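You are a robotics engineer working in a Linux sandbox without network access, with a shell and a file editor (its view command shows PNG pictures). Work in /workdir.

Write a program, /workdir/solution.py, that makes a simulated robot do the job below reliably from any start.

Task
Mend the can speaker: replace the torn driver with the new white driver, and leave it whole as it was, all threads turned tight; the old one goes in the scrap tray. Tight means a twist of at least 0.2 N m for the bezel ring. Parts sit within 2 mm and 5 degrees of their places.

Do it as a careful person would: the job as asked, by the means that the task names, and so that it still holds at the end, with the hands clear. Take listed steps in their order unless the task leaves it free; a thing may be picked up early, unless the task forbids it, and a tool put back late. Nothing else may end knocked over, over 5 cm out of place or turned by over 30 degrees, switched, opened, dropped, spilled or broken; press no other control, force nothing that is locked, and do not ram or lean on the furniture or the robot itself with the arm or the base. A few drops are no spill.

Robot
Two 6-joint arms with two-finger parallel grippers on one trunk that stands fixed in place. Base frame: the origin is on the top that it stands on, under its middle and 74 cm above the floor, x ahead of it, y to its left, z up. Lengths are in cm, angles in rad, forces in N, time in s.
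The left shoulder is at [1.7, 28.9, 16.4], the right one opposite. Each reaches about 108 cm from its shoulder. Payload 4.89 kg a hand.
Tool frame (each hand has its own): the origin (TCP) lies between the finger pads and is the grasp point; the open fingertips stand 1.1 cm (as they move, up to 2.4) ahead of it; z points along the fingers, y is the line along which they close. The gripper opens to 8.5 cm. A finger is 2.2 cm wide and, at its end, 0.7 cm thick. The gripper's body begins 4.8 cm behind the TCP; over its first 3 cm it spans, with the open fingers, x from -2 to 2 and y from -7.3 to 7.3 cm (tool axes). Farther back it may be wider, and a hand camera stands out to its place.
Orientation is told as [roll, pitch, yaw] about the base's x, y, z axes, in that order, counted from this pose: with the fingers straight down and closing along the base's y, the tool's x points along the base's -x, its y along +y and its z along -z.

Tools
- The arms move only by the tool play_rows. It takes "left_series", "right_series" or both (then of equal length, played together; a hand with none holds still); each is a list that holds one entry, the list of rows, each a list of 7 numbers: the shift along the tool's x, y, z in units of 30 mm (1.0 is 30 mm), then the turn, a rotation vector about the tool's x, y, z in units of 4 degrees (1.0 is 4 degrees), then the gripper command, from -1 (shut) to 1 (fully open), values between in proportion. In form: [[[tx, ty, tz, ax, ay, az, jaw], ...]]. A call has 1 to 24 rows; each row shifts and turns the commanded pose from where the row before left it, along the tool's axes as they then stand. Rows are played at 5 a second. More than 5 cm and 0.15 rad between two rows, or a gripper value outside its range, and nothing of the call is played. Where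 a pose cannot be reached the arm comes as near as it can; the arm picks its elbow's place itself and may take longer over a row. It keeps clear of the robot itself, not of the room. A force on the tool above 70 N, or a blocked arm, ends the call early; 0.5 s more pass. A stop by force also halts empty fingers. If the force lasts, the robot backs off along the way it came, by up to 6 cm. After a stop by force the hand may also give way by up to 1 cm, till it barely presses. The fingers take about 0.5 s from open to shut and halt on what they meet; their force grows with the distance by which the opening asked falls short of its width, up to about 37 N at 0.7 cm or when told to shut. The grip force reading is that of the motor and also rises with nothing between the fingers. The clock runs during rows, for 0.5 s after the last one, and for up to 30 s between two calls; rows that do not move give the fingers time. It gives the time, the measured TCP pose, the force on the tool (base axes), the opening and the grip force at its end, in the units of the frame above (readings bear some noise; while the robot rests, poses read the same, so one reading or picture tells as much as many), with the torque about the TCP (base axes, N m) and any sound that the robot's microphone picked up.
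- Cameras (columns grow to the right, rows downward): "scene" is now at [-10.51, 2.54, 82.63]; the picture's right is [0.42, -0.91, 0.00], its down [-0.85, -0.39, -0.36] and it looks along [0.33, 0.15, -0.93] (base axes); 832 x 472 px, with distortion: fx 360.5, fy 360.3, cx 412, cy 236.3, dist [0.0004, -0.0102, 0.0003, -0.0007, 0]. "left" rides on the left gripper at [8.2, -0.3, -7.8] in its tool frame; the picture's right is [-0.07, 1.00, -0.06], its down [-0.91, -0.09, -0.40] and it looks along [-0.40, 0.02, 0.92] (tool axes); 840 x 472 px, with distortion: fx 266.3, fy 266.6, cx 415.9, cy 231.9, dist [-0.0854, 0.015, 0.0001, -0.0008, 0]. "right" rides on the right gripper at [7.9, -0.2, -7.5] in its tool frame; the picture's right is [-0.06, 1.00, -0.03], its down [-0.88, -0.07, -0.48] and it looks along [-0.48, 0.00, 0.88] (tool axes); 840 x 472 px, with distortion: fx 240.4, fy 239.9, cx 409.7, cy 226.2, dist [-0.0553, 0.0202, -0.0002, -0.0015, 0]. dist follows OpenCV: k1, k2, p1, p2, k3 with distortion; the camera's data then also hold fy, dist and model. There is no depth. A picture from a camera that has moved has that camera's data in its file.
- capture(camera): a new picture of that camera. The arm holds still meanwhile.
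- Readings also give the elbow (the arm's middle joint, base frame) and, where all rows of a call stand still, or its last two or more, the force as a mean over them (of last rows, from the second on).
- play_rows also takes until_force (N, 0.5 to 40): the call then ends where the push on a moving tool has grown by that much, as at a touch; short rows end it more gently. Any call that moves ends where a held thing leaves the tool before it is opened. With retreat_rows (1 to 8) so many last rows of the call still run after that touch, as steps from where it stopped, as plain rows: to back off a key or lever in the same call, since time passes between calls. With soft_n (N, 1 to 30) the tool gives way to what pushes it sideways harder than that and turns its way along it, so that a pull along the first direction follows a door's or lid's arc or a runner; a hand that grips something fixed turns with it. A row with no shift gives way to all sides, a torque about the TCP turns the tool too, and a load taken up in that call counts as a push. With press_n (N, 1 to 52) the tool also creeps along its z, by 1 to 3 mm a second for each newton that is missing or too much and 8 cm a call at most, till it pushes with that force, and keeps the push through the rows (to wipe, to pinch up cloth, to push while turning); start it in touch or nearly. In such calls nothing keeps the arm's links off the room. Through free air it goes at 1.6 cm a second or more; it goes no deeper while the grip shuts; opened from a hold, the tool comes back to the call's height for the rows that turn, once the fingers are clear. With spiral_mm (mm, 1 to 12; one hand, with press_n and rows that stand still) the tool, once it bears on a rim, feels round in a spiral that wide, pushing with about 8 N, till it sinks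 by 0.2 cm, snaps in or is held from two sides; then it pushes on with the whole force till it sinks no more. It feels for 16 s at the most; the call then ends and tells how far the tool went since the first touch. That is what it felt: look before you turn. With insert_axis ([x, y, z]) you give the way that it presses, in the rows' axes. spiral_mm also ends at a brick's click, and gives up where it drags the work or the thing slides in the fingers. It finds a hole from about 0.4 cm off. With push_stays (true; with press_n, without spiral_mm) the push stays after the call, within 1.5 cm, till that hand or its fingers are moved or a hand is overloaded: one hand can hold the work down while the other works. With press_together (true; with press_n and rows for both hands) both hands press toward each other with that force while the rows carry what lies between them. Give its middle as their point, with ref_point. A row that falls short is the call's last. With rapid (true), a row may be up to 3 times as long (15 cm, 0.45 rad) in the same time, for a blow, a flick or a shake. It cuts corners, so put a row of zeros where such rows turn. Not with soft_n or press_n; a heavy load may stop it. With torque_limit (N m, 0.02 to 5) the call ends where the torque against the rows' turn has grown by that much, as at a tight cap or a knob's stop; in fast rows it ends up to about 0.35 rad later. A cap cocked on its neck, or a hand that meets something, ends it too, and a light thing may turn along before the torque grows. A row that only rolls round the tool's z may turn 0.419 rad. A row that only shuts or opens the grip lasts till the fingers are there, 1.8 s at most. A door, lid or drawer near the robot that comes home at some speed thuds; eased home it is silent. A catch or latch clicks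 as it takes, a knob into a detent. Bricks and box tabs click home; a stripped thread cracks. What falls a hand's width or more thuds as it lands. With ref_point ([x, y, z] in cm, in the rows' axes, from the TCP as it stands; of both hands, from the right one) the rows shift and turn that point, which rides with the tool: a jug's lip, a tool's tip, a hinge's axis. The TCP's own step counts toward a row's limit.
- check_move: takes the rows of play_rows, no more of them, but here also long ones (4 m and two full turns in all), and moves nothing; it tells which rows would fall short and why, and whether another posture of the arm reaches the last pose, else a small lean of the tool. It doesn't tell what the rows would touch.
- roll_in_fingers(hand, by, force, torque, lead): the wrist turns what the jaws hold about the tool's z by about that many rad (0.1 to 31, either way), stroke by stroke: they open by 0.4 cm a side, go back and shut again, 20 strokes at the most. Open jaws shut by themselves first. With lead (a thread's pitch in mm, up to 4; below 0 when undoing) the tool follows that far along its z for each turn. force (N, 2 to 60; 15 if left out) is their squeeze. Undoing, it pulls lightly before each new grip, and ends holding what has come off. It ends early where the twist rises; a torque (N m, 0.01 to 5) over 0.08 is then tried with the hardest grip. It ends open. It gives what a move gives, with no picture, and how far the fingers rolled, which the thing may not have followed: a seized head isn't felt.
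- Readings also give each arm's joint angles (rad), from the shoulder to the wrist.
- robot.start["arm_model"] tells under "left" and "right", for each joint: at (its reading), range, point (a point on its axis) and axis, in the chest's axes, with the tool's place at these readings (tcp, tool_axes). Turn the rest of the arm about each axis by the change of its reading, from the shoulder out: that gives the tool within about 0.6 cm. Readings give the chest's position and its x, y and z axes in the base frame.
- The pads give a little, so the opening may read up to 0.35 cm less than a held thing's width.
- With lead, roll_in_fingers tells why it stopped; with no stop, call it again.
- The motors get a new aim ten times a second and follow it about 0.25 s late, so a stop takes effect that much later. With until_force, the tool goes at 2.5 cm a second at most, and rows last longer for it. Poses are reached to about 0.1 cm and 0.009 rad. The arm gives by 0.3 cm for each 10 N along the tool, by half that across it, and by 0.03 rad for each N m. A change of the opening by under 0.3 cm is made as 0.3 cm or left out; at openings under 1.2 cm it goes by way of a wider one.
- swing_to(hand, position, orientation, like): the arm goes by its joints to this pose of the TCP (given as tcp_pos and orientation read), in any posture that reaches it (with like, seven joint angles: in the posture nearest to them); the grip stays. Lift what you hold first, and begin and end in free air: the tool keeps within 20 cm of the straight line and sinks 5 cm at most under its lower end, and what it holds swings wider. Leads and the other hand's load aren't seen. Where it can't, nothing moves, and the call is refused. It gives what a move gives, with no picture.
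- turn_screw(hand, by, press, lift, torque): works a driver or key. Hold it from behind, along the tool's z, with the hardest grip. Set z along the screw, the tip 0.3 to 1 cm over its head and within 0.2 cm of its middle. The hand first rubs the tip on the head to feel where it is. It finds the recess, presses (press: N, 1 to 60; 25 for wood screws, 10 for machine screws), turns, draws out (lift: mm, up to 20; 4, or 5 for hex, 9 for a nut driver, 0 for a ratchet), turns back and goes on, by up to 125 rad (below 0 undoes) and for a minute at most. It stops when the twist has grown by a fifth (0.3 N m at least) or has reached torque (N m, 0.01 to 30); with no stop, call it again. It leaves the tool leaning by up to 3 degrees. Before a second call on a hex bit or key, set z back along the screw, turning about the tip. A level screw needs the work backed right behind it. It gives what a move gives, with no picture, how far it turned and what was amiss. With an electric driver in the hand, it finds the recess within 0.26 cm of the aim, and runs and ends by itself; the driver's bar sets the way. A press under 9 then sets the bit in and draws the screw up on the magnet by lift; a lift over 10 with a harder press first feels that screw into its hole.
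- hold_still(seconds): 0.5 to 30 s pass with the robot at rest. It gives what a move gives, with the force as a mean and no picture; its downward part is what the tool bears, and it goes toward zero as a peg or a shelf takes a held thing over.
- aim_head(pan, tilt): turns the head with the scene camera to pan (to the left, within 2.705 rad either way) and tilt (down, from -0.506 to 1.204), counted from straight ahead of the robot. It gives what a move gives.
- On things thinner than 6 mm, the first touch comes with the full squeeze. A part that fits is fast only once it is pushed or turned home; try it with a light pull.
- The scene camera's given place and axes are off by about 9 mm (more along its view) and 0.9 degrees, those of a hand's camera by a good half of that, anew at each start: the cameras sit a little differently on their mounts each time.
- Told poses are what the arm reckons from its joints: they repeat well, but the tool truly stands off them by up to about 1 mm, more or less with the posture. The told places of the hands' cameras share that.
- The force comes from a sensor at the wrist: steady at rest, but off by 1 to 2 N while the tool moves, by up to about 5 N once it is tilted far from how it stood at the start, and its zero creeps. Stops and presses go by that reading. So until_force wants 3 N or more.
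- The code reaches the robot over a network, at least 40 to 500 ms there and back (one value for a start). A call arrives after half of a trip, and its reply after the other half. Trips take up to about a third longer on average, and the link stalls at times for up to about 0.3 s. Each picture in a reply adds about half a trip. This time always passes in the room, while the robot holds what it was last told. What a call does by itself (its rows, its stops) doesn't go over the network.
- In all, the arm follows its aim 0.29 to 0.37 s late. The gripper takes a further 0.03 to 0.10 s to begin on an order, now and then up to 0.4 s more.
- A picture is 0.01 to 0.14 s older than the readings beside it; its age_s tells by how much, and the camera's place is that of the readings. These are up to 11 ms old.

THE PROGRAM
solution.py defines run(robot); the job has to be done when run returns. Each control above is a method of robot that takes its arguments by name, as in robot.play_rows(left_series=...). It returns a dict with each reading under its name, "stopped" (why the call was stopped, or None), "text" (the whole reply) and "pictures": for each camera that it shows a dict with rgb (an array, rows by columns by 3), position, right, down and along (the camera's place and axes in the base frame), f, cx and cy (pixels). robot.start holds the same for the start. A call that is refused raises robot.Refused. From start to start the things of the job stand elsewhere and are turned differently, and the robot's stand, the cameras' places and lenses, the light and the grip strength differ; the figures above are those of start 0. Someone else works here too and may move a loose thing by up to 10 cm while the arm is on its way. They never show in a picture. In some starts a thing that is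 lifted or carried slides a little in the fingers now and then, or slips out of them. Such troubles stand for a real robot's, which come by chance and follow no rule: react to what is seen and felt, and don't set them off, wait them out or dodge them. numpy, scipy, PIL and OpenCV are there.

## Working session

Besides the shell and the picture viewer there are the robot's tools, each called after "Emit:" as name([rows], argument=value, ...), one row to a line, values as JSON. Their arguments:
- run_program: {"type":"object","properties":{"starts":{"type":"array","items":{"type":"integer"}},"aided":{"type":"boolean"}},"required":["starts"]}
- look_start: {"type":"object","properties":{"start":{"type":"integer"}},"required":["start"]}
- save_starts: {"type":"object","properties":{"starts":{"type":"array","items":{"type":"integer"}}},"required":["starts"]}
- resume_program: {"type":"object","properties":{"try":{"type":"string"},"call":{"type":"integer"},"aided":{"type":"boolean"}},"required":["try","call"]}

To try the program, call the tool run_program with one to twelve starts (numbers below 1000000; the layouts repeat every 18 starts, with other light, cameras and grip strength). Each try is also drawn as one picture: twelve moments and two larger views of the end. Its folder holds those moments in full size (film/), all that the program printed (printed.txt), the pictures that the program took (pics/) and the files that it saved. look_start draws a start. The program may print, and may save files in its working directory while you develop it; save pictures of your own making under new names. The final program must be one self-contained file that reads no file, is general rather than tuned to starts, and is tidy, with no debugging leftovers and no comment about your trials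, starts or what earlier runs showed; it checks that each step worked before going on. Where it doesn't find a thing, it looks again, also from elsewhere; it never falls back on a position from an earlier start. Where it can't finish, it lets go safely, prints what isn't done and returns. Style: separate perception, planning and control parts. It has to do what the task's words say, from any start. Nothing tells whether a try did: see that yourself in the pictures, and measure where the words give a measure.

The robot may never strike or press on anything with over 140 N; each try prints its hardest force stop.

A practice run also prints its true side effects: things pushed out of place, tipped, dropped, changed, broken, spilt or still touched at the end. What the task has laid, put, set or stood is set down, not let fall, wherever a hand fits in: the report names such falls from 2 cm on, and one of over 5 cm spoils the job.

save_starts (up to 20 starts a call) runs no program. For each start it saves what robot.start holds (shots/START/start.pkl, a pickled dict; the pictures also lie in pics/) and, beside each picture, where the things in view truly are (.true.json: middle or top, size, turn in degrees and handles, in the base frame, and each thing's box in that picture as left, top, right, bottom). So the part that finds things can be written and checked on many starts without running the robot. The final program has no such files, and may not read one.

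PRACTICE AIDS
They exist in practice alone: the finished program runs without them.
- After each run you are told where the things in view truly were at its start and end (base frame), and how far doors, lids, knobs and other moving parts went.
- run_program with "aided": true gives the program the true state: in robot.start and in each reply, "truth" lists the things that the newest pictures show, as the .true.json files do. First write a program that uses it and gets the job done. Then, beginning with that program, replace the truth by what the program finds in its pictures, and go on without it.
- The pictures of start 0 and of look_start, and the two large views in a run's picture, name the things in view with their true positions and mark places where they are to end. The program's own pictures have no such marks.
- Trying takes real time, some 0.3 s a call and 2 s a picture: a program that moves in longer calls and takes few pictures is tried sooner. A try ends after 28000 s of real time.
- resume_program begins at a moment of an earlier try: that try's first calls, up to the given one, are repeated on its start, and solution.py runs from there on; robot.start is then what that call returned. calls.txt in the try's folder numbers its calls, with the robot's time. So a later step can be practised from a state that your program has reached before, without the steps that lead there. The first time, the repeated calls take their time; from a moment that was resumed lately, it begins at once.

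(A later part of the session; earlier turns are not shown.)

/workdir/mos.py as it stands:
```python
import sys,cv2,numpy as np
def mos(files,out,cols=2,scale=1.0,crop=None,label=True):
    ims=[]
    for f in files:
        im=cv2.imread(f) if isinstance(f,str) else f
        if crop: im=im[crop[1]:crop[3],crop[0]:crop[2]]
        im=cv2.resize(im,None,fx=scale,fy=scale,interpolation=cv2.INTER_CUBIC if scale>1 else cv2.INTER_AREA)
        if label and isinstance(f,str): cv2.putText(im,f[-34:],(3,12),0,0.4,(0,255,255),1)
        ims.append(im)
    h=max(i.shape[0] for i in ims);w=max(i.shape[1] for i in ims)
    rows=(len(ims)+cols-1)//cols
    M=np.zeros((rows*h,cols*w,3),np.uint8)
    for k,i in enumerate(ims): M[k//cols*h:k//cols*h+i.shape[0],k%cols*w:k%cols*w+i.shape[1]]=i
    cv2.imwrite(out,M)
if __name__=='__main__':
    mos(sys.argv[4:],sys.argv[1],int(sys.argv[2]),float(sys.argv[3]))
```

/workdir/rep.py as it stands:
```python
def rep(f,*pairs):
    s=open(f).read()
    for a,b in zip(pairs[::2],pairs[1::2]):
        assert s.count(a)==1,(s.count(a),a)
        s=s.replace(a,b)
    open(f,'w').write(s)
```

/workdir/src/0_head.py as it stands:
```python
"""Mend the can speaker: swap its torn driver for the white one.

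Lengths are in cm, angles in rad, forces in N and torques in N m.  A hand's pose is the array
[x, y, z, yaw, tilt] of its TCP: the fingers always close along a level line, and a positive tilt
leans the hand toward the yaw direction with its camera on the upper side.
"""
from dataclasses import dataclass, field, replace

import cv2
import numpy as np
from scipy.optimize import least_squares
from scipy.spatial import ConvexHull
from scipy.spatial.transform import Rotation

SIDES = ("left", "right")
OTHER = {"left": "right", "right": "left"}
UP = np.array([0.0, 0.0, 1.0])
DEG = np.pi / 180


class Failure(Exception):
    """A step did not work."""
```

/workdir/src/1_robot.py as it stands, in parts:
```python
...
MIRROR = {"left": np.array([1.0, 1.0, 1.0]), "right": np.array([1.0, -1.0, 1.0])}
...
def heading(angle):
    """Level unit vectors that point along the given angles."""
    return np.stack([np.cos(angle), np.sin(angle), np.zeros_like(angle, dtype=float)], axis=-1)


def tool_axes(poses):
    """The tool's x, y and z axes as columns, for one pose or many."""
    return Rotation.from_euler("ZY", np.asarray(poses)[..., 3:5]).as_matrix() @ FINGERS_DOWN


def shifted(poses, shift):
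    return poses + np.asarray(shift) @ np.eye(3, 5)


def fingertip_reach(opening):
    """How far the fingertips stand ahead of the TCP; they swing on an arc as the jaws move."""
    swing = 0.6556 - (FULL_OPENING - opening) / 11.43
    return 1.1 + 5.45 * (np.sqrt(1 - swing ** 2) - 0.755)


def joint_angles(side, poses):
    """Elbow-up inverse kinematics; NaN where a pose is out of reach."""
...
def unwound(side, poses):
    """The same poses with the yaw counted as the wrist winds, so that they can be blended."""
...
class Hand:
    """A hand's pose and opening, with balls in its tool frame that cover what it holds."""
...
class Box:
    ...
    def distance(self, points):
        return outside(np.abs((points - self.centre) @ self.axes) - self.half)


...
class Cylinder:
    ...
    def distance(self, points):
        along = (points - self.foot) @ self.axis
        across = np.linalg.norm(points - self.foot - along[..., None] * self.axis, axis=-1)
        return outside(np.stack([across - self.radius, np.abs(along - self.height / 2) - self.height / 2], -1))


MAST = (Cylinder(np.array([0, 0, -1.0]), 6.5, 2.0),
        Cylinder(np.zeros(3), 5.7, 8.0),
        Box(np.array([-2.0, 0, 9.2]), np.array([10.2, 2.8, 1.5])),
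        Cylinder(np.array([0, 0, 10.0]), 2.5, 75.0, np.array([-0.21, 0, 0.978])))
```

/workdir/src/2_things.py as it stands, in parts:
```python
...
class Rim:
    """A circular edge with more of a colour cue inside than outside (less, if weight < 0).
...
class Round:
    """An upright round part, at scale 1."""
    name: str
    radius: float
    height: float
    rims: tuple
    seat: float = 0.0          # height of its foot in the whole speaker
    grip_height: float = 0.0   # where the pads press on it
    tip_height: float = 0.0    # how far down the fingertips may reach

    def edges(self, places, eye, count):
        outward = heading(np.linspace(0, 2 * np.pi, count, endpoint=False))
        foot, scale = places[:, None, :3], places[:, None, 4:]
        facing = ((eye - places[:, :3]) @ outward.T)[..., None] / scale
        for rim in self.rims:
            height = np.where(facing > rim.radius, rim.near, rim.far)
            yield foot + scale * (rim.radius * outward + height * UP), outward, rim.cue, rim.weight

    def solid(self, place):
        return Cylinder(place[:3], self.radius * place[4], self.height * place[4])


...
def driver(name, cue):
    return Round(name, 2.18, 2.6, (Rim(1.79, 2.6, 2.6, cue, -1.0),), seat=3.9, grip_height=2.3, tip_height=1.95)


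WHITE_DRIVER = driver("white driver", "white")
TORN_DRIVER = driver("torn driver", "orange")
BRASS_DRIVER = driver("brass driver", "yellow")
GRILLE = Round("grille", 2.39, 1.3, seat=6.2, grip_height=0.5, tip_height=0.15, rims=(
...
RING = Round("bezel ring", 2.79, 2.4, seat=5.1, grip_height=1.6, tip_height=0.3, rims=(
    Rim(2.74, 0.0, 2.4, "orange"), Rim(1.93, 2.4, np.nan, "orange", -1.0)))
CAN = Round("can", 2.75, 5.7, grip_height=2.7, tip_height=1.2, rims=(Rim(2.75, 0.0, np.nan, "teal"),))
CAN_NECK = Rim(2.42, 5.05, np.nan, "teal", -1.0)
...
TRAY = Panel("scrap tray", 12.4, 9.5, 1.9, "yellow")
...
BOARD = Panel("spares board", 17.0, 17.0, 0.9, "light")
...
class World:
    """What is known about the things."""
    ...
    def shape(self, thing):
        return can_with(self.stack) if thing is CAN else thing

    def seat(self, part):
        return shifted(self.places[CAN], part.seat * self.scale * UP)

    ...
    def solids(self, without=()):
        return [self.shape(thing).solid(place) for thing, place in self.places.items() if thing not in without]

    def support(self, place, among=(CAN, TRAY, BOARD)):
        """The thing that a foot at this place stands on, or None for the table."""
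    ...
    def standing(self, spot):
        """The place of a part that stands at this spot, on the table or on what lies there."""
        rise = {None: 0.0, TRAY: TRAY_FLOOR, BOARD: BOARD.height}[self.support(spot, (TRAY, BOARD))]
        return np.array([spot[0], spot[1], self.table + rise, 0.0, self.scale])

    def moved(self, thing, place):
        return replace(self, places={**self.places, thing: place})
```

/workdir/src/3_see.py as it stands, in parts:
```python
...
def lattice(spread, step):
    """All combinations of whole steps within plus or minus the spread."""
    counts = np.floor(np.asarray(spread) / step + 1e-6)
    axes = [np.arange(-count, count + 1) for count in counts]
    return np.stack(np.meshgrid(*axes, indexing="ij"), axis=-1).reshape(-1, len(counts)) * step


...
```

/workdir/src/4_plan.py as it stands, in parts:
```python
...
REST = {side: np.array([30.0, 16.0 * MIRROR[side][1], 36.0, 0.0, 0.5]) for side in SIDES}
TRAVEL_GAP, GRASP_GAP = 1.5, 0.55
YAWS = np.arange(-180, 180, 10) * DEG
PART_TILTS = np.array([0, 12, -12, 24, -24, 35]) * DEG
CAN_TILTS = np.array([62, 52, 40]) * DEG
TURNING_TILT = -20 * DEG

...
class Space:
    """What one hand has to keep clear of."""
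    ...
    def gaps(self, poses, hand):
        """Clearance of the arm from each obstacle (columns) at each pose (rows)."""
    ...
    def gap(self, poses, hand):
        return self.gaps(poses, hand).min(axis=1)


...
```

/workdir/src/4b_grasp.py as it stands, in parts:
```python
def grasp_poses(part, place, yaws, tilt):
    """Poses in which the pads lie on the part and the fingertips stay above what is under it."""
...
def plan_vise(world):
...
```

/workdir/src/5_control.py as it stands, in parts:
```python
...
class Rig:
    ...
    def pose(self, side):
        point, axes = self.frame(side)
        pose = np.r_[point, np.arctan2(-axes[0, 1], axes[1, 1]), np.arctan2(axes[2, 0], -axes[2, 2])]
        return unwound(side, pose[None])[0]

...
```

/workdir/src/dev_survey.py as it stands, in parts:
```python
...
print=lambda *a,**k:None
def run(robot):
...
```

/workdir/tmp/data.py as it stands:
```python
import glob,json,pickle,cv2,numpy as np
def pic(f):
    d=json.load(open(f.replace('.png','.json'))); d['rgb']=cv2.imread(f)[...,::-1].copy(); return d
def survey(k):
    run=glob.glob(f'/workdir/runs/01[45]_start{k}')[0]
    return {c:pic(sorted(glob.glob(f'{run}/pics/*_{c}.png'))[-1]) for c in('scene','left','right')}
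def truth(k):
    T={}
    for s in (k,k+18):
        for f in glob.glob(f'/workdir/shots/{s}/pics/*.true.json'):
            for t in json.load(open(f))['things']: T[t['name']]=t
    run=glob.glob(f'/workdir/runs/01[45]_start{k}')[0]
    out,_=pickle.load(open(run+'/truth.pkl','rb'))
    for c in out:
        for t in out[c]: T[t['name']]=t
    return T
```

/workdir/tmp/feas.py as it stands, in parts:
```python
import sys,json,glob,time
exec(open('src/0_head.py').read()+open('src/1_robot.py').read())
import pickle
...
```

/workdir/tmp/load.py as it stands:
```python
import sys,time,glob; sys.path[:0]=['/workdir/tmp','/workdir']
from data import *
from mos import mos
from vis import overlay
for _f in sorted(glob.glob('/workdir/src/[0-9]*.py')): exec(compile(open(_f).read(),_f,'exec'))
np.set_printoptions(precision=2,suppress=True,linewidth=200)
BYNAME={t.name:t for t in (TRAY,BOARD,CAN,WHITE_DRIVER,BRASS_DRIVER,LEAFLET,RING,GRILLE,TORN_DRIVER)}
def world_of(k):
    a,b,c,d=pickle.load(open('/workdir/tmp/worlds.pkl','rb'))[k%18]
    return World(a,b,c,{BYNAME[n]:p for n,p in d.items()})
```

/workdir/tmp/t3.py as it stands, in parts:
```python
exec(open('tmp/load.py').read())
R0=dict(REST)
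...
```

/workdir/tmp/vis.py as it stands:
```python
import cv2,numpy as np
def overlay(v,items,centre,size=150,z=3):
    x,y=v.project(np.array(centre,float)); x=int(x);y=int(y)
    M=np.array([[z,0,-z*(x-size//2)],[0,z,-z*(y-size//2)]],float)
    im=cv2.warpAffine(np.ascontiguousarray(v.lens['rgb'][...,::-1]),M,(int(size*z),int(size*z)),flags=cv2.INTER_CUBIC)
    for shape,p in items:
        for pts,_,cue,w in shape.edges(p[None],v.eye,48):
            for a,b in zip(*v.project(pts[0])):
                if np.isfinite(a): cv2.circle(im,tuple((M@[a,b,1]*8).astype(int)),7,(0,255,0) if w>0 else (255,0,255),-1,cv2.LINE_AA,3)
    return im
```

```bash
cd /workdir && cat > tmp/t4.py <<'EOF'
exec(open('tmp/load.py').read())
def sv(v): return '   --    ' if v is None else '%s%d %4d/%-3d'%(v.holder[0],round(v.tilt/DEG/10),round(v.yaw/DEG),round((v.high-v.low)/DEG))
t=time.time()
for sc in (0.97,1.13):
  for x in (12,15,18,21,24,27):
    print(x,' | '.join('%-11s'%sv(plan_vise(World(0,sc,None,{CAN:np.array([x,y,0,0,sc])}))) for y in (0,4,8,12,16)))
print(time.time()-t)
w=World(0,1,None,{CAN:np.array([40,0,0,0,1.])})
for gh,th in ((2.7,1.2),(2.2,0.7),(2.0,.6)):
 for tilt in (52,62,68,74):
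  C=replace(CAN,grip_height=gh,tip_height=th)
  hp=grasp_poses(C,w.places[CAN],90*DEG,tilt*DEG); hold=Hand(hp,5.5)
  s='gh %.1f tilt %d table %.1f: '%(gh,tilt,Space('left',0,[],Hand(REST['right'])).gaps(hp,hold)[0,-2])
  for tt in (-10,-20,-28,-35):
    poses=grasp_poses(RING,w.seat(RING),(90+np.arange(-90,91,5))*DEG,tt*DEG)
    g=Space('right',0,[],hold).gaps(poses,Hand(poses[0],5.58+1.0))[:,-3]
    s+=' %d:%d(%.1f)'%(tt,5*((g>0.55).sum()-1),g.max())
  print(s)
EOF
python3 tmp/t4.py
```

```text
12    --       |    --       |    --       | l6  170/40  |    --      
15    --       |    --       |    --       | l6  170/40  | l6 -180/40 
18 l6   60/40  | r6  -60/40  | l6   60/40  | l6   40/40  | l6 -170/40 
21 l6   60/40  | l6   60/40  | l6   60/40  | l6   50/40  | l6 -170/40 
24 l6   60/40  | l6   60/40  | l6   60/40  | r6  -90/40  | r6 -100/40 
27 l6   60/40  | l6   60/40  | l6   60/40  | r6 -110/40  | r6  -90/40 
12    --       |    --       |    --       | l6  170/70  | l6 -180/45 
15    --       | l6   40/50  | l6   40/70  | l6  170/70  | l6 -180/70 
18 l6   40/70  | l6   40/70  | l6   40/70  | l6   40/70  | l6 -170/55 
21 l6   50/70  | l6   50/70  | l6   50/70  | l6   50/70  | l6 -170/70 
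24 l6   60/70  | l6   60/70  | l6   60/70  | r6 -100/65  | l6 -170/70 
27 l6   60/70  | l6   60/70  | l6   60/70  | r6 -100/70  | r6 -100/70 
14.659532070159912
gh 2.7 tilt 52 table 1.4:  -10:-5(-1.0) -20:-5(-0.4) -28:20(0.8) -35:20(1.2)
gh 2.7 tilt 62 table 1.4:  -10:-5(0.1) -20:40(1.6) -28:50(1.7) -35:50(1.7)
gh 2.7 tilt 68 table 1.0:  -10:50(1.2) -20:80(1.8) -28:80(1.9) -35:80(1.9)
gh 2.7 tilt 74 table -0.3:  -10:135(1.8) -20:155(1.9) -28:175(1.9) -35:180(1.9)
gh 2.2 tilt 52 table 0.9:  -10:-5(-0.8) -20:-5(-0.0) -28:30(1.1) -35:40(1.5)
gh 2.2 tilt 62 table 0.9:  -10:-5(0.5) -20:70(1.9) -28:80(2.1) -35:80(2.2)
gh 2.2 tilt 68 table 0.5:  -10:120(1.5) -20:145(2.3) -28:165(2.3) -35:180(2.3)
gh 2.2 tilt 74 table -0.8:  -10:135(2.3) -20:155(2.4) -28:165(2.4) -35:180(2.4)
gh 2.0 tilt 52 table 0.8:  -10:-5(-0.7) -20:-5(0.1) -28:40(1.3) -35:50(1.7)
gh 2.0 tilt 62 table 0.8:  -10:20(0.7) -20:100(2.1) -28:110(2.3) -35:120(2.3)
gh 2.0 tilt 68 table 0.3:  -10:125(1.7) -20:145(2.4) -28:165(2.5) -35:180(2.5)
gh 2.0 tilt 74 table -1.0:  -10:135(2.5) -20:150(2.6) -28:165(2.6) -35:175(2.6)
```

```bash
cd /workdir && python3 - <<'EOF'
from rep import rep
rep('src/0_head.py','from scipy.spatial import ConvexHull\n','')
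rep('src/1_robot.py','''2.5, 75.0, np.array([-0.21, 0, 0.978])))''','''2.5, 75.0, np.array([-0.21, 0, 0.978])),
        Cylinder(np.array([-13.0, 0, 76.0]), 8.0, 14.0))''')
rep('src/2_things.py','''    tip_height: float = 0.0    # how far down the fingertips may reach
''','''    tip_height: float = 0.0    # how far down the fingertips may reach
    most_tilt: float = 0.25    # how far the hand may lean as it grips
''',
'''WHITE_DRIVER = driver("white driver", "white")''','''WHITE_DRIVER = replace(driver("white driver", "white"), most_tilt=0.65)''',
'''driver("brass driver", "yellow")''','''driver("brass driver", "light")''',
'''CAN = Round("can", 2.75, 5.7, grip_height=2.7, tip_height=1.2, rims=(Rim(2.75, 0.0, np.nan, "teal"),))''',
'''CAN = Round("can", 2.75, 5.7, grip_height=4.0, tip_height=1.0, most_tilt=0.9, rims=(Rim(2.75, 0.0, np.nan, "teal"),))
CAN_FOOT = replace(CAN, grip_height=2.4, tip_height=0.7)''')
rep('src/4_plan.py','''TRAVEL_GAP, GRASP_GAP''','''ASIDE = {side: np.array([7.0, 5.0 * MIRROR[side][1], 60.0, -1.2 * MIRROR[side][1], 0.0]) for side in SIDES}
TRAVEL_GAP, GRASP_GAP''',
'''PART_TILTS = np.array([0, 12, -12, 24, -24, 35]) * DEG
CAN_TILTS = np.array([62, 52, 40]) * DEG
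''','''TILTS = np.array([0, 12, -12, 24, -24, 35, 50]) * DEG
HOLDING_TILTS = np.array([68, 63]) * DEG
''')
EOF
cat > src/4b_grasp.py <<'EOF'
def grasp_poses(part, place, yaws, tilt):
    """Poses in which the pads lie on the part and the fingertips stay above what is under it."""
    scale = place[4]
    room = (part.grip_height - part.tip_height) * scale - 1.1 * abs(np.sin(tilt))
    ahead = fingertip_reach(2 * part.radius * scale) - np.clip(room / np.cos(tilt), 0.35, 1.1)
    poses = np.stack(np.broadcast_arrays(*place[:3] + part.grip_height * scale * UP, yaws, tilt), axis=-1)
    return shifted(poses, -ahead * tool_axes(poses)[..., 2])


def approach(part, poses):
    """The way in to a grasp: a pose to look from, one just clear of the part, and the grasp."""
    if part in (CAN, CAN_FOOT):
        back = -tool_axes(poses)[..., 2]
        return [shifted(poses, 8.5 * back), shifted(poses, 6.5 * back), poses]
    return [shifted(poses, 5.5 * UP + 2.5 * heading(poses[..., 3])), shifted(poses, 3.3 * UP), poses]


def clear_opening(part, scale):
    return 2 * part.radius * scale + 1.3


def load_balls(shape, place, pose):
    """Balls in the tool frame that cover a round thing held in the given pose."""
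    ring = (shape.radius * place[4] - 0.7) * heading(np.arange(8) * np.pi / 4)
    points = np.vstack([ring + height * UP for height in (0.7, shape.height * place[4] - 0.7)])
    return np.c_[(place[:3] + points - pose[:3]) @ tool_axes(pose), np.full(len(points), 0.9)]


def grasp_costs(world, side, idle, part, place, tilt):
    """How cramped the grasp is at each of YAWS, with the other hand in the idle pose; inf if blocked."""
    spared = [world.support(place), CAN if part is CAN_FOOT else part]
    space = Space(side, world.table - 0.6, world.solids(without=spared), Hand(idle))
    hand = Hand(REST[side], clear_opening(part, world.scale))
    lookout, near, grasp = approach(part, grasp_poses(part, place, YAWS, tilt))
    gaps = space.gap(np.vstack([lookout, near, (near + grasp) / 2, grasp]), hand).reshape(4, -1).min(axis=0)
    return np.where(gaps > GRASP_GAP, 1 / np.clip(gaps, GRASP_GAP, 2.5), np.inf)


@dataclass
class Carry:
    """How one hand takes a part and where it leaves it, while the other waits in the idle pose."""
    side: str
    idle: np.ndarray
    tilt: float
    target: np.ndarray
    cost: float
    yaw_from: float = 0.0
    yaw_to: float = 0.0


def with_best_yaws(carry, world, part, held_in):
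    """The carry with its best pair of yaws; the can has to arrive turned as the target is."""
    source = world.place(part) if held_in is None else np.r_[held_in[:3], 0, world.scale]
    wound_from, wound_to = (unwound(carry.side, grasp_poses(part, place, YAWS, carry.tilt))[:, 3]
                            for place in (source, carry.target))
    if held_in is None:
        cost_from = 0.15 * np.abs(wound_from) + grasp_costs(world, carry.side, carry.idle, part, source, carry.tilt)
    else:
        wound_from, cost_from = held_in[3:4], np.zeros(1)
    turn = wound_to - wound_from[:, None]
    costs = cost_from[:, None] + grasp_costs(world, carry.side, carry.idle, part, carry.target, carry.tilt)
    costs += 0.3 * np.abs(turn)
    if part is CAN:
        costs[np.abs(source[3] + turn - carry.target[3]) > 11 * DEG] = np.inf
    i, j = np.unravel_index(np.argmin(costs), costs.shape)
    return replace(carry, yaw_from=wound_from[i], yaw_to=wound_to[j], cost=carry.cost + costs[i, j])


def plan_carry(world, part, targets, sides=SIDES, held_in=None):
    """The easiest way to bring the part to one of the targets, which come in order of preference."""
    tilts = TILTS[np.abs(TILTS) < part.most_tilt] if held_in is None else held_in[4:]
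    options = [Carry(side, idle[OTHER[side]], tilt, target, 0.05 * rank + 4 * abs(tilt) + 0.7 * (idle is ASIDE))
               for rank, target in enumerate(targets) for side in sides for tilt in tilts for idle in (REST, ASIDE)]
    best, least = None, np.inf
    for option in sorted(options, key=lambda carry: carry.cost):
        if option.cost + 1.0 < least:
            carry = with_best_yaws(option, world, part, held_in)
            if carry.cost < least:
                best, least = carry, carry.cost
    return best


def free_spots(world, part, near, gap):
    """Places on the bare table or well inside the board where the part can stand, nearest first."""
    points = np.array([17.0, 0.0, world.table + 0.3]) + lattice([16, 28, 0], np.array([2.0, 2.0, 1.0]))
    radius = part.radius * world.scale
    free = points[:, 0] + radius + 2.5 < world.front_edge[0] + world.front_edge[1] * points[:, 1]
    for solid in (*MAST, *world.solids(without=(part, BOARD))):
        free &= solid.distance(points) > radius + gap
    if BOARD in world.places:
        board = BOARD.solid(world.places[BOARD])
        beyond = replace(board, half=board.half + 20 * UP).distance(points)
        free &= (beyond if part is CAN else np.abs(beyond)) > radius + 0.8
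    order = np.argsort(np.linalg.norm(points[free, :2] - near[:2], axis=1))
    return [world.standing(point) for point in points[free][order]]


def tray_spots(world):
    tray = world.places[TRAY]
    return [world.standing(tray[:3] + along * heading(tray[3])) for along in (0, -1.2, 1.2, -2.4, 2.4)]


@dataclass
class Vise:
    """One hand holds the can from the side while the other turns the ring between two yaws."""
    holder: str
    tilt: float
    yaw: float
    low: float
    high: float
    cost: float


def longest_run(flags):
    """First and last index of the longest run of true flags."""
    bounds = np.flatnonzero(np.diff(np.r_[False, flags, False])).reshape(-1, 2)
    first, end = max(bounds, key=lambda run: run[1] - run[0], default=(0, 1))
    return [first, end - 1]


def plan_vise(world, least_stroke):
    options = []
    for holder in SIDES:
        for tilt in HOLDING_TILTS:
            costs = grasp_costs(world, holder, REST[OTHER[holder]], CAN_FOOT, world.place(CAN), tilt)
            for yaw, cost in zip(YAWS[np.isfinite(costs)], costs[np.isfinite(costs)]):
                hold = Hand(grasp_poses(CAN_FOOT, world.place(CAN), yaw, tilt), 2 * CAN.radius * world.scale)
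                space = Space(OTHER[holder], world.table, world.solids(without=(CAN,)), hold)
                poses = grasp_poses(RING, world.seat(RING), yaw + np.arange(-60, 61, 5) * DEG, TURNING_TILT)
                hand = Hand(poses[0], clear_opening(RING, world.scale))
                gaps = np.minimum(space.gap(poses, hand), space.gap(shifted(poses, 4.5 * UP), hand))
                low, high = poses[longest_run(gaps > GRASP_GAP + 0.3), 3]
                if high - low > least_stroke:
                    options.append(Vise(holder, tilt, yaw, low, high, cost + 2 / (high - low)))
    return min(options, key=lambda vise: vise.cost, default=None)


def plan_work_spot(world):
    """The carry that brings the can to the nearest spot with room for both hands."""
    for spot in free_spots(world, CAN, world.place(CAN), 2.0):
        vise = plan_vise(world.moved(CAN, spot), 75 * DEG)
        carry = vise and plan_carry(world, CAN, [spot])
        if carry:
            return carry
    return None


EOF
cat > tmp/t2.py <<'EOF'
exec(open('tmp/load.py').read())
def sc(c): return 'None' if c is None else '%s%s t%d %d>%d c%.1f'%(c.side[0],'*' if c.idle[2]>50 else '',round(c.tilt/DEG),round(c.yaw_from/DEG),round(c.yaw_to/DEG),c.cost)
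def sv(v): return 'None' if v is None else '%s t%d y%d [%d] c%.1f'%(v.holder[0],round(v.tilt/DEG),round(v.yaw/DEG),round((v.high-v.low)/DEG),v.cost)
print(Space('left',0,[],Hand(REST['right'])).gaps(ASIDE['left'],Hand(REST['left'])),joint_angles('left',ASIDE['left'][None]))
for k in range(18):
    w=world_of(k); t=time.time(); w.places.pop(BRASS_DRIVER,None)
    v=plan_vise(w,50*DEG); s=''
    if v is None:
        c=plan_work_spot(w); s='move '+sc(c)
        if c: s+=str(c.target[:2]); w=w.moved(CAN,c.target); v=plan_vise(w,50*DEG)
    print(k,world_of(k).places[CAN][:2],s,'vise',sv(v),'| torn',sc(plan_carry(replace(w,stack=[TORN_DRIVER]),TORN_DRIVER,tray_spots(w))),'| white',sc(plan_carry(replace(w,stack=[]),WHITE_DRIVER,[w.seat(WHITE_DRIVER)])),'%.1f'%(time.time()-t))
EOF
python3 tmp/t2.py
```

```text
[[25.38 24.09 25.77  8.75  7.41  3.39 24.32  6.42 10.59]] [[ 1.17 -0.12  0.98  0.86  1.57 -0.03]]
0 [12.6 -0.5] move None vise None | torn r* t0 -20>-20 c1.7 | white l* t12 0>0 c3.1 28.5
1 [12.3 -4.3] move None vise None | torn r t0 0>10 c1.1 | white l* t24 -30>-30 c3.3 30.9
2 [17.2  3. ] move None vise None | torn l t0 0>0 c0.8 | white r t0 0>0 c0.8 32.1
3 [20.5 15.4]  vise l t63 y-170 [60] c2.8 | torn r t0 10>10 c0.9 | white r t0 0>0 c0.9 0.3
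4 [10.4  9.7] move None vise None | torn r* t0 20>20 c1.6 | white l* t12 -80>-80 c2.6 28.1
5 [13.1  2.5] move r t0 -10>-20 c1.1[17.  2.] vise l t68 y40 [100] c1.8 | torn r* t0 0>0 c1.5 | white r t0 70>70 c1.0 2.9
6 [10.3  5.4] move None vise None | torn r t0 60>60 c1.1 | white l* t0 -130>-130 c2.3 24.0
7 [21.1  5.4]  vise l t68 y60 [95] c2.1 | torn l t0 0>0 c0.8 | white r* t0 0>0 c1.5 0.3
8 [9.5 8.7] move None vise None | torn l t12 -90>-10 c2.4 | white r t0 30>60 c1.1 12.7
9 [ 9.7 -7.3] move None vise None | torn l* t0 -70>-70 c1.7 | white l t0 30>-70 c1.4 6.6
10 [19.1  3.4]  vise r t68 y-50 [70] c2.4 | torn r t0 0>0 c1.0 | white l t0 50>50 c0.9 0.5
11 [ 17.  -12.8]  vise r t63 y-180 [70] c2.5 | torn l* t0 0>0 c1.5 | white l t0 30>30 c1.5 0.6
12 [13.9  3.3] move None vise None | torn l t0 0>0 c1.1 | white r t0 0>0 c0.8 6.0
13 [ 2.9 11.5] move r t12 20>20 c2.2[15. 10.] vise l t68 y50 [80] c2.1 | torn r* t0 0>0 c1.5 | white l* t12 -20>-20 c2.4 11.5
14 [10.4  1.4] move l t12 20>20 c2.2[17.  2.] vise r t68 y-40 [100] c1.8 | torn r* t12 120>120 c3.1 | white l* t0 0>0 c2.1 6.5
15 [  8.6 -12.6] move None vise None | torn l* t0 0>0 c1.6 | white l t0 40>20 c1.2 9.4
16 [13.9 -3.5] move l t0 20>30 c1.0[17. -2.] vise l t68 y60 [100] c1.8 | torn r t0 0>0 c0.8 | white l* t12 -20>-20 c2.4 3.2
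17 [24.  5.]  vise r t63 y-70 [60] c2.8 | torn l t0 0>0 c0.8 | white l t0 50>50 c0.9 0.2
```

```bash
cd /workdir && cat > tmp/t4.py <<'EOF'
exec(open('tmp/load.py').read())
w=World(0,.97,None,{CAN:np.array([21,0,0,0,.97])})
for gh,tilt in ((2.4,68),(2.1,68),(2.1,70),(2.2,71)):
  C=replace(CAN_FOOT,grip_height=gh,tip_height=.55)
  for yaw in (40,50,60,70,80):
    hp=grasp_poses(C,w.places[CAN],yaw*DEG,tilt*DEG); hold=Hand(hp,5.5*.97)
    g=Space('left',0,[],Hand(REST['right'])).gaps(np.array(approach(CAN,hp)),hold).min(0)
    poses=grasp_poses(RING,w.seat(RING),(yaw+np.arange(-60,61,15))*DEG,TURNING_TILT)
    g2=Space('right',0,[],hold).gap(poses,Hand(poses[0],5.58*.97+1.3))
    g3=Space('right',0,[],hold).gap(shifted(poses,4.5*UP),Hand(poses[0],5.58*.97+1.3))
    print(gh,tilt,yaw,g[-4:],g2.round(1),g3.min().round(1))
EOF
python3 tmp/t4.py
```

```text
2.4 68 40 [-0.91 23.85  0.61 15.48] [0.6 0.6 0.9 1.5 2.1 1.5 1.  0.6 0.6] 0.8
2.4 68 50 [ 3.17 24.42  0.61 11.38] [0.6 0.6 1.  1.5 2.1 1.5 1.  0.6 0.6] 0.8
2.4 68 60 [ 7.88 24.96  0.61  6.67] [0.6 0.6 1.  1.5 2.1 1.5 1.  0.6 0.6] 0.8
2.4 68 70 [ 7.21 25.46  0.61  2.35] [0.6 0.6 1.  1.5 2.1 1.5 1.  0.6 0.6] 0.8
2.4 68 80 [-inf -inf -inf -inf] [0.6 0.6 1.  1.5 2.1 1.5 1.  0.6 0.6] 0.8
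2.1 68 40 [-0.91 24.09  0.32 15.45] [0.9 0.8 0.9 1.7 2.4 1.7 1.2 0.9 0.9] 0.7
2.1 68 50 [ 3.17 24.65  0.32 11.36] [0.9 0.9 1.2 1.7 2.4 1.7 1.2 0.9 0.9] 0.7
2.1 68 60 [ 7.88 25.19  0.32  6.67] [0.8 0.9 1.2 1.7 2.4 1.7 1.2 0.9 0.9] 0.7
2.1 68 70 [ 7.21 25.67  0.32  2.35] [0.9 0.9 1.2 1.7 2.4 1.7 1.2 0.9 0.9] 0.7
2.1 68 80 [-inf -inf -inf -inf] [0.9 0.9 1.2 1.7 2.4 1.7 1.2 0.9 0.9] 0.7
2.1 70 40 [-1.25 24.36 -0.06 15.78] [1.  0.8 0.9 1.8 2.4 1.8 1.4 1.  1. ] 1.0
2.1 70 50 [ 2.88 24.95 -0.06 11.71] [0.9 0.9 1.4 1.8 2.4 1.8 1.4 1.  1. ] 1.0
2.1 70 60 [ 7.66 25.52 -0.06  6.94] [0.8 1.  1.4 1.8 2.4 1.8 1.4 1.  1. ] 1.0
2.1 70 70 [ 6.91 25.38 -0.06  2.41] [0.9 1.  1.4 1.8 2.4 1.8 1.4 1.  1. ] 1.0
2.1 70 80 [-inf -inf -inf -inf] [1.  1.  1.4 1.8 2.4 1.8 1.4 1.  1. ] 1.0
2.2 71 40 [-1.41 24.42 -0.15 15.96] [1.  0.8 0.9 1.8 2.4 1.8 1.4 1.  1. ] 1.1
2.2 71 50 [ 2.75 25.03 -0.15 11.91] [0.9 0.9 1.4 1.8 2.4 1.8 1.4 1.  1. ] 1.1
2.2 71 60 [ 7.56 25.61 -0.15  7.1 ] [0.8 1.  1.4 1.8 2.4 1.8 1.4 1.  1. ] 1.1
2.2 71 70 [ 6.77 25.4  -0.15  2.41] [0.9 1.  1.4 1.8 2.4 1.8 1.4 1.  1. ] 1.1
2.2 71 80 [-inf -inf -inf -inf] [1.  1.  1.4 1.8 2.4 1.8 1.4 1.  1. ] 1.1
```

```bash
cd /workdir && python3 - <<'EOF'
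from rep import rep
rep('src/2_things.py','grip_height=2.4, tip_height=0.7','grip_height=2.2, tip_height=0.6')
rep('src/4b_grasp.py','np.arange(-60, 61, 5)','np.arange(-45, 46, 5)','GRASP_GAP + 0.3','GRASP_GAP')
EOF
python3 tmp/t2.py
```

```text
[[25.38 24.09 25.77  8.75  7.41  3.39 24.32  6.42 10.59]] [[ 1.17 -0.12  0.98  0.86  1.57 -0.03]]
0 [12.6 -0.5] move l t0 20>30 c1.3[17.  0.] vise l t63 y40 [90] c1.9 | torn r* t0 0>0 c1.7 | white l* t-12 -100>-100 c2.8 4.0
1 [12.3 -4.3] move l t0 10>20 c1.1[17. -4.] vise l t63 y50 [80] c2.1 | torn r t0 10>10 c1.0 | white l* t24 -30>-30 c3.3 5.0
2 [17.2  3. ]  vise l t68 y60 [65] c2.8 | torn l t0 0>0 c0.8 | white r t0 0>0 c0.8 0.2
3 [20.5 15.4]  vise l t63 y-170 [80] c2.4 | torn r t0 10>10 c0.9 | white r t0 0>0 c0.9 0.3
4 [10.4  9.7] move r t0 20>20 c0.9[17. 14.] vise l t63 y40 [85] c2.0 | torn r* t0 0>0 c1.5 | white l* t12 -40>-40 c2.6 8.3
5 [13.1  2.5] move r t0 -10>-20 c1.1[17.  2.] vise l t63 y40 [90] c1.8 | torn r* t0 0>0 c1.5 | white r t0 70>70 c1.0 2.8
6 [10.3  5.4] move r t0 210>210 c1.8[17.  4.] vise r t63 y-60 [90] c1.9 | torn r t0 10>10 c0.8 | white l* t0 0>0 c1.9 3.2
7 [21.1  5.4]  vise l t63 y60 [90] c2.0 | torn l t0 0>0 c0.8 | white r* t0 0>0 c1.5 0.3
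8 [9.5 8.7] move r t0 20>20 c1.1[21.  6.] vise r t63 y-70 [80] c2.4 | torn l t0 -10>-10 c0.9 | white l t0 30>30 c0.9 2.8
9 [ 9.7 -7.3] move None vise None | torn l* t0 -70>-70 c1.7 | white l t0 30>-70 c1.4 6.2
10 [19.1  3.4]  vise r t63 y-60 [90] c1.9 | torn r t0 0>0 c1.0 | white l t0 50>50 c0.9 0.5
11 [ 17.  -12.8]  vise r t63 y-180 [90] c2.3 | torn l* t0 0>0 c1.5 | white l t0 30>30 c1.5 0.6
12 [13.9  3.3] move None vise None | torn l t0 0>0 c1.1 | white r t0 0>0 c0.8 5.9
13 [ 2.9 11.5] move r t12 20>20 c2.2[15.  8.] vise l t63 y50 [90] c1.8 | torn r* t0 0>0 c1.5 | white l* t12 0>0 c2.4 11.3
14 [10.4  1.4] move l t12 20>20 c2.2[17.  2.] vise r t63 y-60 [90] c1.8 | torn r* t12 120>120 c3.1 | white l* t0 0>0 c2.1 6.2
15 [  8.6 -12.6] move l t0 0>0 c1.1[ 13. -12.] vise r t63 y-170 [80] c2.3 | torn l* t0 0>0 c1.5 | white l t0 40>30 c1.1 1.8
16 [13.9 -3.5] move l t0 20>20 c0.9[15. -6.] vise r t63 y-40 [90] c1.8 | torn r t0 10>10 c0.8 | white l* t12 -20>-20 c2.4 2.4
17 [24.  5.]  vise r t63 y-70 [90] c2.2 | torn l t0 0>0 c0.8 | white l t0 50>50 c0.9 0.2
```

```bash
cd /workdir && cat > tmp/t4.py <<'EOF'
exec(open('tmp/load.py').read())
def sv(v): return 'None' if v is None else '%s t%d y%d [%d]'%(v.holder[0],round(v.tilt/DEG),round(v.yaw/DEG),round((v.high-v.low)/DEG))
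for k in (9,12):
    w=world_of(k); print(k,truth(k)['leaflet'])
    for spot in [w.places[CAN]]+free_spots(w,CAN,w.places[CAN],1.0):
        w2=w.moved(CAN,spot); v=plan_vise(w2,20*DEG)
        if v: print(spot[:2],sv(v))
    for spot in [w.places[CAN]]+free_spots(w,CAN,np.array([15,0]),2.0)[:3]:
      for tilt in (55,63):
        for side in SIDES:
            sp=Space(side,w.table-.6,w.solids(without=(CAN,)),Hand(REST[OTHER[side]]))
            a=approach(CAN,grasp_poses(CAN_FOOT,spot,YAWS,tilt*DEG))
            g=np.min([sp.gaps(p,Hand(p,6.7)) for p in a],axis=0); i=g.min(1).argmax()
            print(spot[:2],tilt,side,round(YAWS[i]/DEG),g[i].round(1))
EOF
python3 tmp/t4.py; python3 mos.py tmp/a.png 2 0.75 $(ls runs/015_start9/pics/*scene.png | tail -1) $(ls runs/015_start12/pics/*scene.png | tail -1)
```

```text
9 {'name': 'leaflet', 'centre': [37.1, 4.8, 12.6], 'size': [41.9, 19.2, 26.5], 'yaw': -95.0, 'tilt': 0, 'foot_top_z': [-0.7, 25.8]}
[ 19. -12.] r t63 y-180 [25]
[ 19. -14.] r t63 y170 [25]
[ 21. -14.] r t63 y170 [20]
[17.  4.] l t63 y60 [50]
[17.  6.] l t63 y60 [45]
[ 29. -26.] r t63 y140 [45]
[ 27. -28.] r t63 y130 [35]
[ 29. -28.] r t63 y140 [40]
[ 9.7 -7.3] 55 left 40 [ 2.4  3.6  7.5  1.   1.1  1.7  1.8  7.8 21.4 10.7 15.2  1.6 11.5]
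[ 9.7 -7.3] 55 right 50 [ 1.1  4.  10.1  1.   0.9  0.8  0.8  7.  20.1  8.6  2.6  1.6 11.8]
[ 9.7 -7.3] 63 left 50 [ 2.3  4.   7.   0.4  0.9  1.   1.8  7.6 22.8 10.9 15.8  1.5  6.9]
[ 9.7 -7.3] 63 right -40 [ 3.3  1.1 15.3 -0.   5.2  5.9  6.4 12.2 23.4  9.3 27.3  1.5  3.8]
[15.  4.] 55 left 50 [ 1.9 15.4  3.2  2.1  6.1  6.9  7.  13.2 21.4  8.9 26.7  1.6  3.9]
[15.  4.] 55 right 90 [ 6.4 13.3  2.   4.8  4.4  5.1  4.8  1.3 22.3  8.5  1.   1.6  8. ]
[15.  4.] 63 left -90 [ 4.9  2.9  7.   0.5  2.5  2.4  1.3  2.9 21.3  8.6  1.5  1.5  7.9]
[15.  4.] 63 right -60 [ 1.1  6.1  8.   0.   4.4  5.2  4.4 10.8 23.6 10.8 21.5  1.5  3.7]
[13.  4.] 55 left 50 [ 3.7 15.1  2.8  1.2  4.4  5.2  6.3 11.8 21.   8.7 26.2  1.6  2.4]
[13.  4.] 55 right -60 [ 5.   6.6  7.1  1.   2.5  3.2  2.4  8.7 21.5  9.7 20.1  1.6  2.7]
[13.  4.] 63 left 50 [ 0.4 15.1  2.1  1.3  4.5  5.2  6.3 11.8 23.3  9.  26.2  1.5  3.1]
[13.  4.] 63 right 80 [ 4.9 13.2  0.5  3.3  2.9  3.6  5.3  0.6 24.9  8.7  1.   1.5  8.7]
[17.  4.] 55 left 60 [ 3.2 16.6  3.3  4.1  7.3  8.1  7.6 14.1 20.7  8.2 27.2  1.6  1.3]
[17.  4.] 55 right -70 [ 3.3  6.2  8.9  0.5  5.9  6.   4.7 11.1 22.1 10.  21.6  1.6  0.8]
[17.  4.] 63 left 60 [ 1.5 16.6  2.1  4.2  7.4  8.1  7.6 14.2 23.5  6.7 28.4  1.5  1.6]
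[17.  4.] 63 right 90 [ 4.4 13.2  0.5  4.   6.3  6.9  6.   0.  25.1  8.6  1.1  1.5  6.9]
12 {'name': 'leaflet', 'centre': [33.5, -1.3, 11.6], 'size': [39.1, 17.9, 24.7], 'yaw': -89.0, 'tilt': 0, 'foot_top_z': [-0.7, 24.0]}
[13.9  3.3] 55 left 50 [ 0.7 11.4  2.9  2.   4.8  5.6  6.2 12.1 21.2  8.8 25.9  1.6  3.4]
[13.9  3.3] 55 right -60 [ 2.5  5.1  6.   7.6  3.2  3.9  3.1  9.5 21.5  9.4 21.1  1.6  3. ]
[13.9  3.3] 63 left -80 [ 1.2  1.5  7.4  9.   2.4  2.2  2.   3.8 22.   8.9  0.3  1.6  9.2]
[13.9  3.3] 63 right -60 [-0.2  4.2  6.   7.6  3.2  4.   3.6 10.  23.2 10.4 21.4  1.6  2.6]
[15.  0.] 55 left 60 [ 1.7  9.   4.3  4.2  4.3  5.   4.7 11.3 21.1  8.6 24.5  1.6  2.4]
[15.  0.] 55 right -60 [ 1.7  3.7  9.4 11.   4.3  5.   4.7 11.3 21.1  8.6 24.5  1.6  2.4]
[15.  0.] 63 left 60 [ 0.1  9.   3.5  2.9  4.3  5.1  5.3 11.8 22.9  9.4 24.5  1.6  2. ]
[15.  0.] 63 right 80 [ 0.2 10.4  0.8  0.3  3.8  4.3  3.7  2.8 23.5  8.9 -0.4  1.6  8.7]
[13.  0.] 55 left 60 [ 3.5  8.6  3.1  3.2  2.4  3.1  3.7  9.8 20.9  8.2 23.5  1.6  1. ]
[13.  0.] 55 right -60 [ 3.5  2.3  9.1 10.5  2.4  3.1  3.7  9.8 20.9  8.2 23.5  1.6  1. ]
[13.  0.] 63 left 60 [ 1.8  8.6  2.1  2.7  2.4  3.1  4.3 10.3 22.2  9.2 23.5  1.6  0.7]
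[13.  0.] 63 right -60 [ 1.2  1.6  9.1 10.6  2.4  3.1  4.3 10.3 22.2  9.2 23.5  1.6  0.7]
[15. -2.] 55 left 60 [ 1.7  7.1  5.3  5.5  4.2  4.9  4.  10.7 21.4  9.1 22.8  1.6  3.1]
[15. -2.] 55 right 90 [ 3.6  7.9  3.2  2.3  3.   2.5  1.3  4.4 20.2  8.6  1.2  1.6  8.2]
[15. -2.] 63 left 60 [-0.3  7.1  4.7  4.   4.2  4.9  4.5 11.2 23.2  9.9 23.   1.6  3. ]
[15. -2.] 63 right 90 [ 3.2  8.   1.6  0.9  2.7  2.6  2.2  2.  22.   8.6  0.9  1.6  7.6]
```

View /workdir/tmp/a.png

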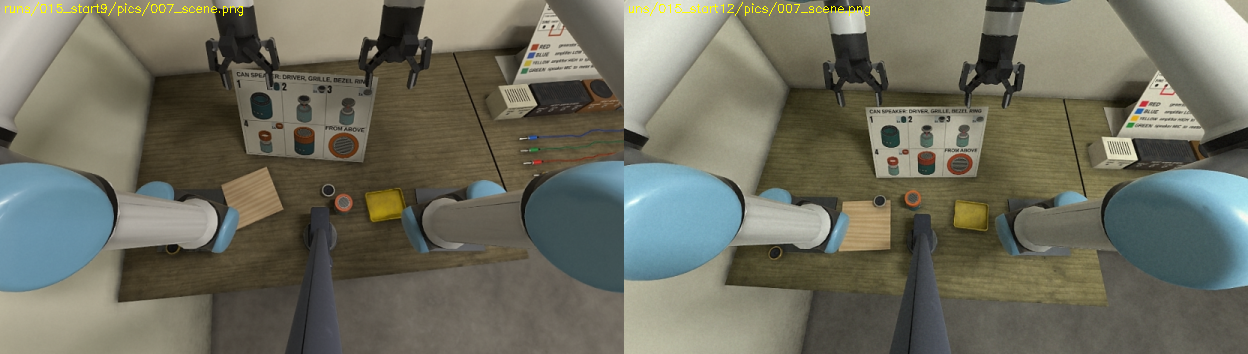

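```bash
cd /workdir && cat > tmp/t4.py <<'EOF'
exec(open('tmp/load.py').read())
names=['leaf','tray','board','white','m0','m1','m2','m3','m4','room','other','table','self']
w=world_of(12)
spot=w.standing([13,0]); w2=w.moved(CAN,spot)
hold=Hand(grasp_poses(CAN_FOOT,spot,60*DEG,63*DEG),5.5)
for tt in (-10,-20,-30):
  poses=grasp_poses(RING,w2.seat(RING),(60+np.arange(-45,46,15))*DEG,tt*DEG)
  for up in (0,4.5):
    g=Space('right',w.table,w.solids(without=(CAN,)),hold).gaps(shifted(poses,up*UP),Hand(poses[0],6.8))
    print(tt,up,['%s %.1f'%(names[r.argmin()],r.min()) for r in g])
for k in (12,9):
  w=world_of(k); res=[]
  for spot in [w.places[CAN]]+[s for s in free_spots(w,CAN,w.places[CAN],1.0) if abs(s[1])<20]:
    w2=w.moved(CAN,spot); best=(0,)
    for side in SIDES:
      for tilt in (68,63,58,53):
        sp=Space(side,w.table-.6,w.solids(without=(CAN,)),Hand(REST[OTHER[side]]))
        Y=np.arange(-180,180,5)*DEG
        p=grasp_poses(CAN_FOOT,spot,Y,tilt*DEG)
        g=np.min([sp.gap(q,Hand(p,6.7)) for q in (p,shifted(p,-4.5*tool_axes(p)[...,2]))],axis=0)
        for yaw,hp,gg in zip(Y[g>.55],p[g>.55],g[g>.55]):
          for tt in (-10,-20,-30,-40):
            poses=grasp_poses(RING,w2.seat(RING),yaw+np.arange(-60,61,5)*DEG,tt*DEG)
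            g2=Space(OTHER[side],w.table,w.solids(without=(CAN,)),Hand(hp,5.5*w.scale)).gap(poses,Hand(poses[0],5.58*w.scale+1.1))
            a,b=longest_run(g2>.55)
            best=max(best,((b-a)*5,round(gg,1),side,tilt,round(yaw/DEG),tt))
    if best[0]>=40: print(k,spot[:2],*best)
EOF
python3 tmp/t4.py
```

```text
-10 0 ['other 0.5', 'other 0.4', 'm2 -0.9', 'm2 -1.8', 'm2 -1.8', 'm2 -1.8', 'm2 -1.8']
-10 4.5 ['other 1.1', 'm2 1.6', 'm2 0.8', 'm2 0.3', 'm2 0.0', 'm2 0.0', 'm2 0.0']
-20 0 ['m3 -0.4', 'm2 -0.2', 'm2 -1.6', 'm2 -1.8', 'm2 -1.8', 'm2 -1.8', 'm2 -1.3']
-20 4.5 ['m3 0.3', 'm2 1.4', 'm2 0.7', 'm2 0.3', 'm2 0.0', 'm2 0.0', 'm2 0.0']
-30 0 ['m3 -1.8', 'm2 -0.8', 'm2 -2.1', 'm2 -2.1', 'm2 -2.1', 'm2 -1.9', 'm2 -0.5']
-30 4.5 ['m3 -1.1', 'm2 1.2', 'm2 0.6', 'm2 0.2', 'm2 0.0', 'm2 0.0', 'm2 0.1']
12 [13.  6.] 60 0.8 right 68 -65 -20
12 [15.  6.] 50 1.6 right 63 -70 -20
12 [17.  4.] 60 0.9 right 58 -70 -30
12 [17.  2.] 40 1.1 right 53 -65 -30
12 [11.  6.] 55 0.6 right 68 -60 -20
12 [17.  6.] 80 0.6 right 63 -75 -20
12 [17.  0.] 40 1.1 right 53 -65 -30
12 [15.  8.] 80 0.8 right 63 -65 -20
12 [17.  8.] 50 1.2 right 58 -80 -20
12 [17. -2.] 40 1.1 left 53 65 -30
12 [17. -4.] 60 0.9 left 58 70 -30
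12 [13. -6.] 60 0.6 left 68 65 -20
12 [15. -6.] 50 1.2 left 63 70 -20
12 [11. -6.] 55 0.8 left 68 60 -20
12 [17. -6.] 50 1.1 left 58 80 -20
12 [17. -8.] 50 0.9 left 58 75 -20
12 [  1. -16.] 40 0.8 right 53 155 -40
12 [  1. -18.] 40 0.9 right 53 155 -40
9 [ 17. -10.] 50 0.6 right 58 -170 -20
9 [ 19. -10.] 50 0.7 left 58 90 -20
9 [  1. -14.] 40 1.3 left 53 -10 -40
9 [13.  4.] 40 0.7 left 68 55 -10
9 [  1. -16.] 40 0.7 right 53 155 -40
9 [19.  2.] 70 0.9 left 63 65 -20
9 [17.  4.] 50 1.5 left 63 60 -20
9 [  1. -18.] 40 0.9 right 53 155 -40
9 [15.  6.] 45 0.7 right 63 -60 -20
9 [19.  4.] 65 0.9 left 63 65 -20
9 [17.  6.] 80 0.7 right 63 -70 -20
9 [ 21. -18.] 40 1.0 right 58 -50 -30
9 [21.  4.] 40 0.6 right 53 -105 -30
9 [15.  8.] 50 1.5 right 58 -60 -20
9 [19.  6.] 80 0.7 right 63 -75 -20
9 [17.  8.] 80 1.4 right 63 -70 -20
9 [ 23. -18.] 40 0.6 right 53 155 -30
9 [21.  6.] 40 0.8 right 53 -105 -30
9 [19.  8.] 80 0.6 right 63 -70 -20
9 [17. 10.] 60 0.7 left 58 170 -30
9 [21.  8.] 50 0.6 right 58 -85 -20
9 [19. 10.] 80 0.7 left 63 175 -20
9 [21. 10.] 50 0.7 right 58 -85 -20
9 [ 3. 14.] 40 1.2 right 53 15 -40
9 [21. 12.] 40 0.6 left 53 60 -30
9 [ 1. 14.] 50 1.1 right 58 20 -40
9 [ 3. 16.] 60 0.7 left 58 -160 -40
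9 [ 1. 16.] 40 0.8 right 58 20 -40
9 [ 1. 18.] 40 0.9 left 53 -155 -40
```

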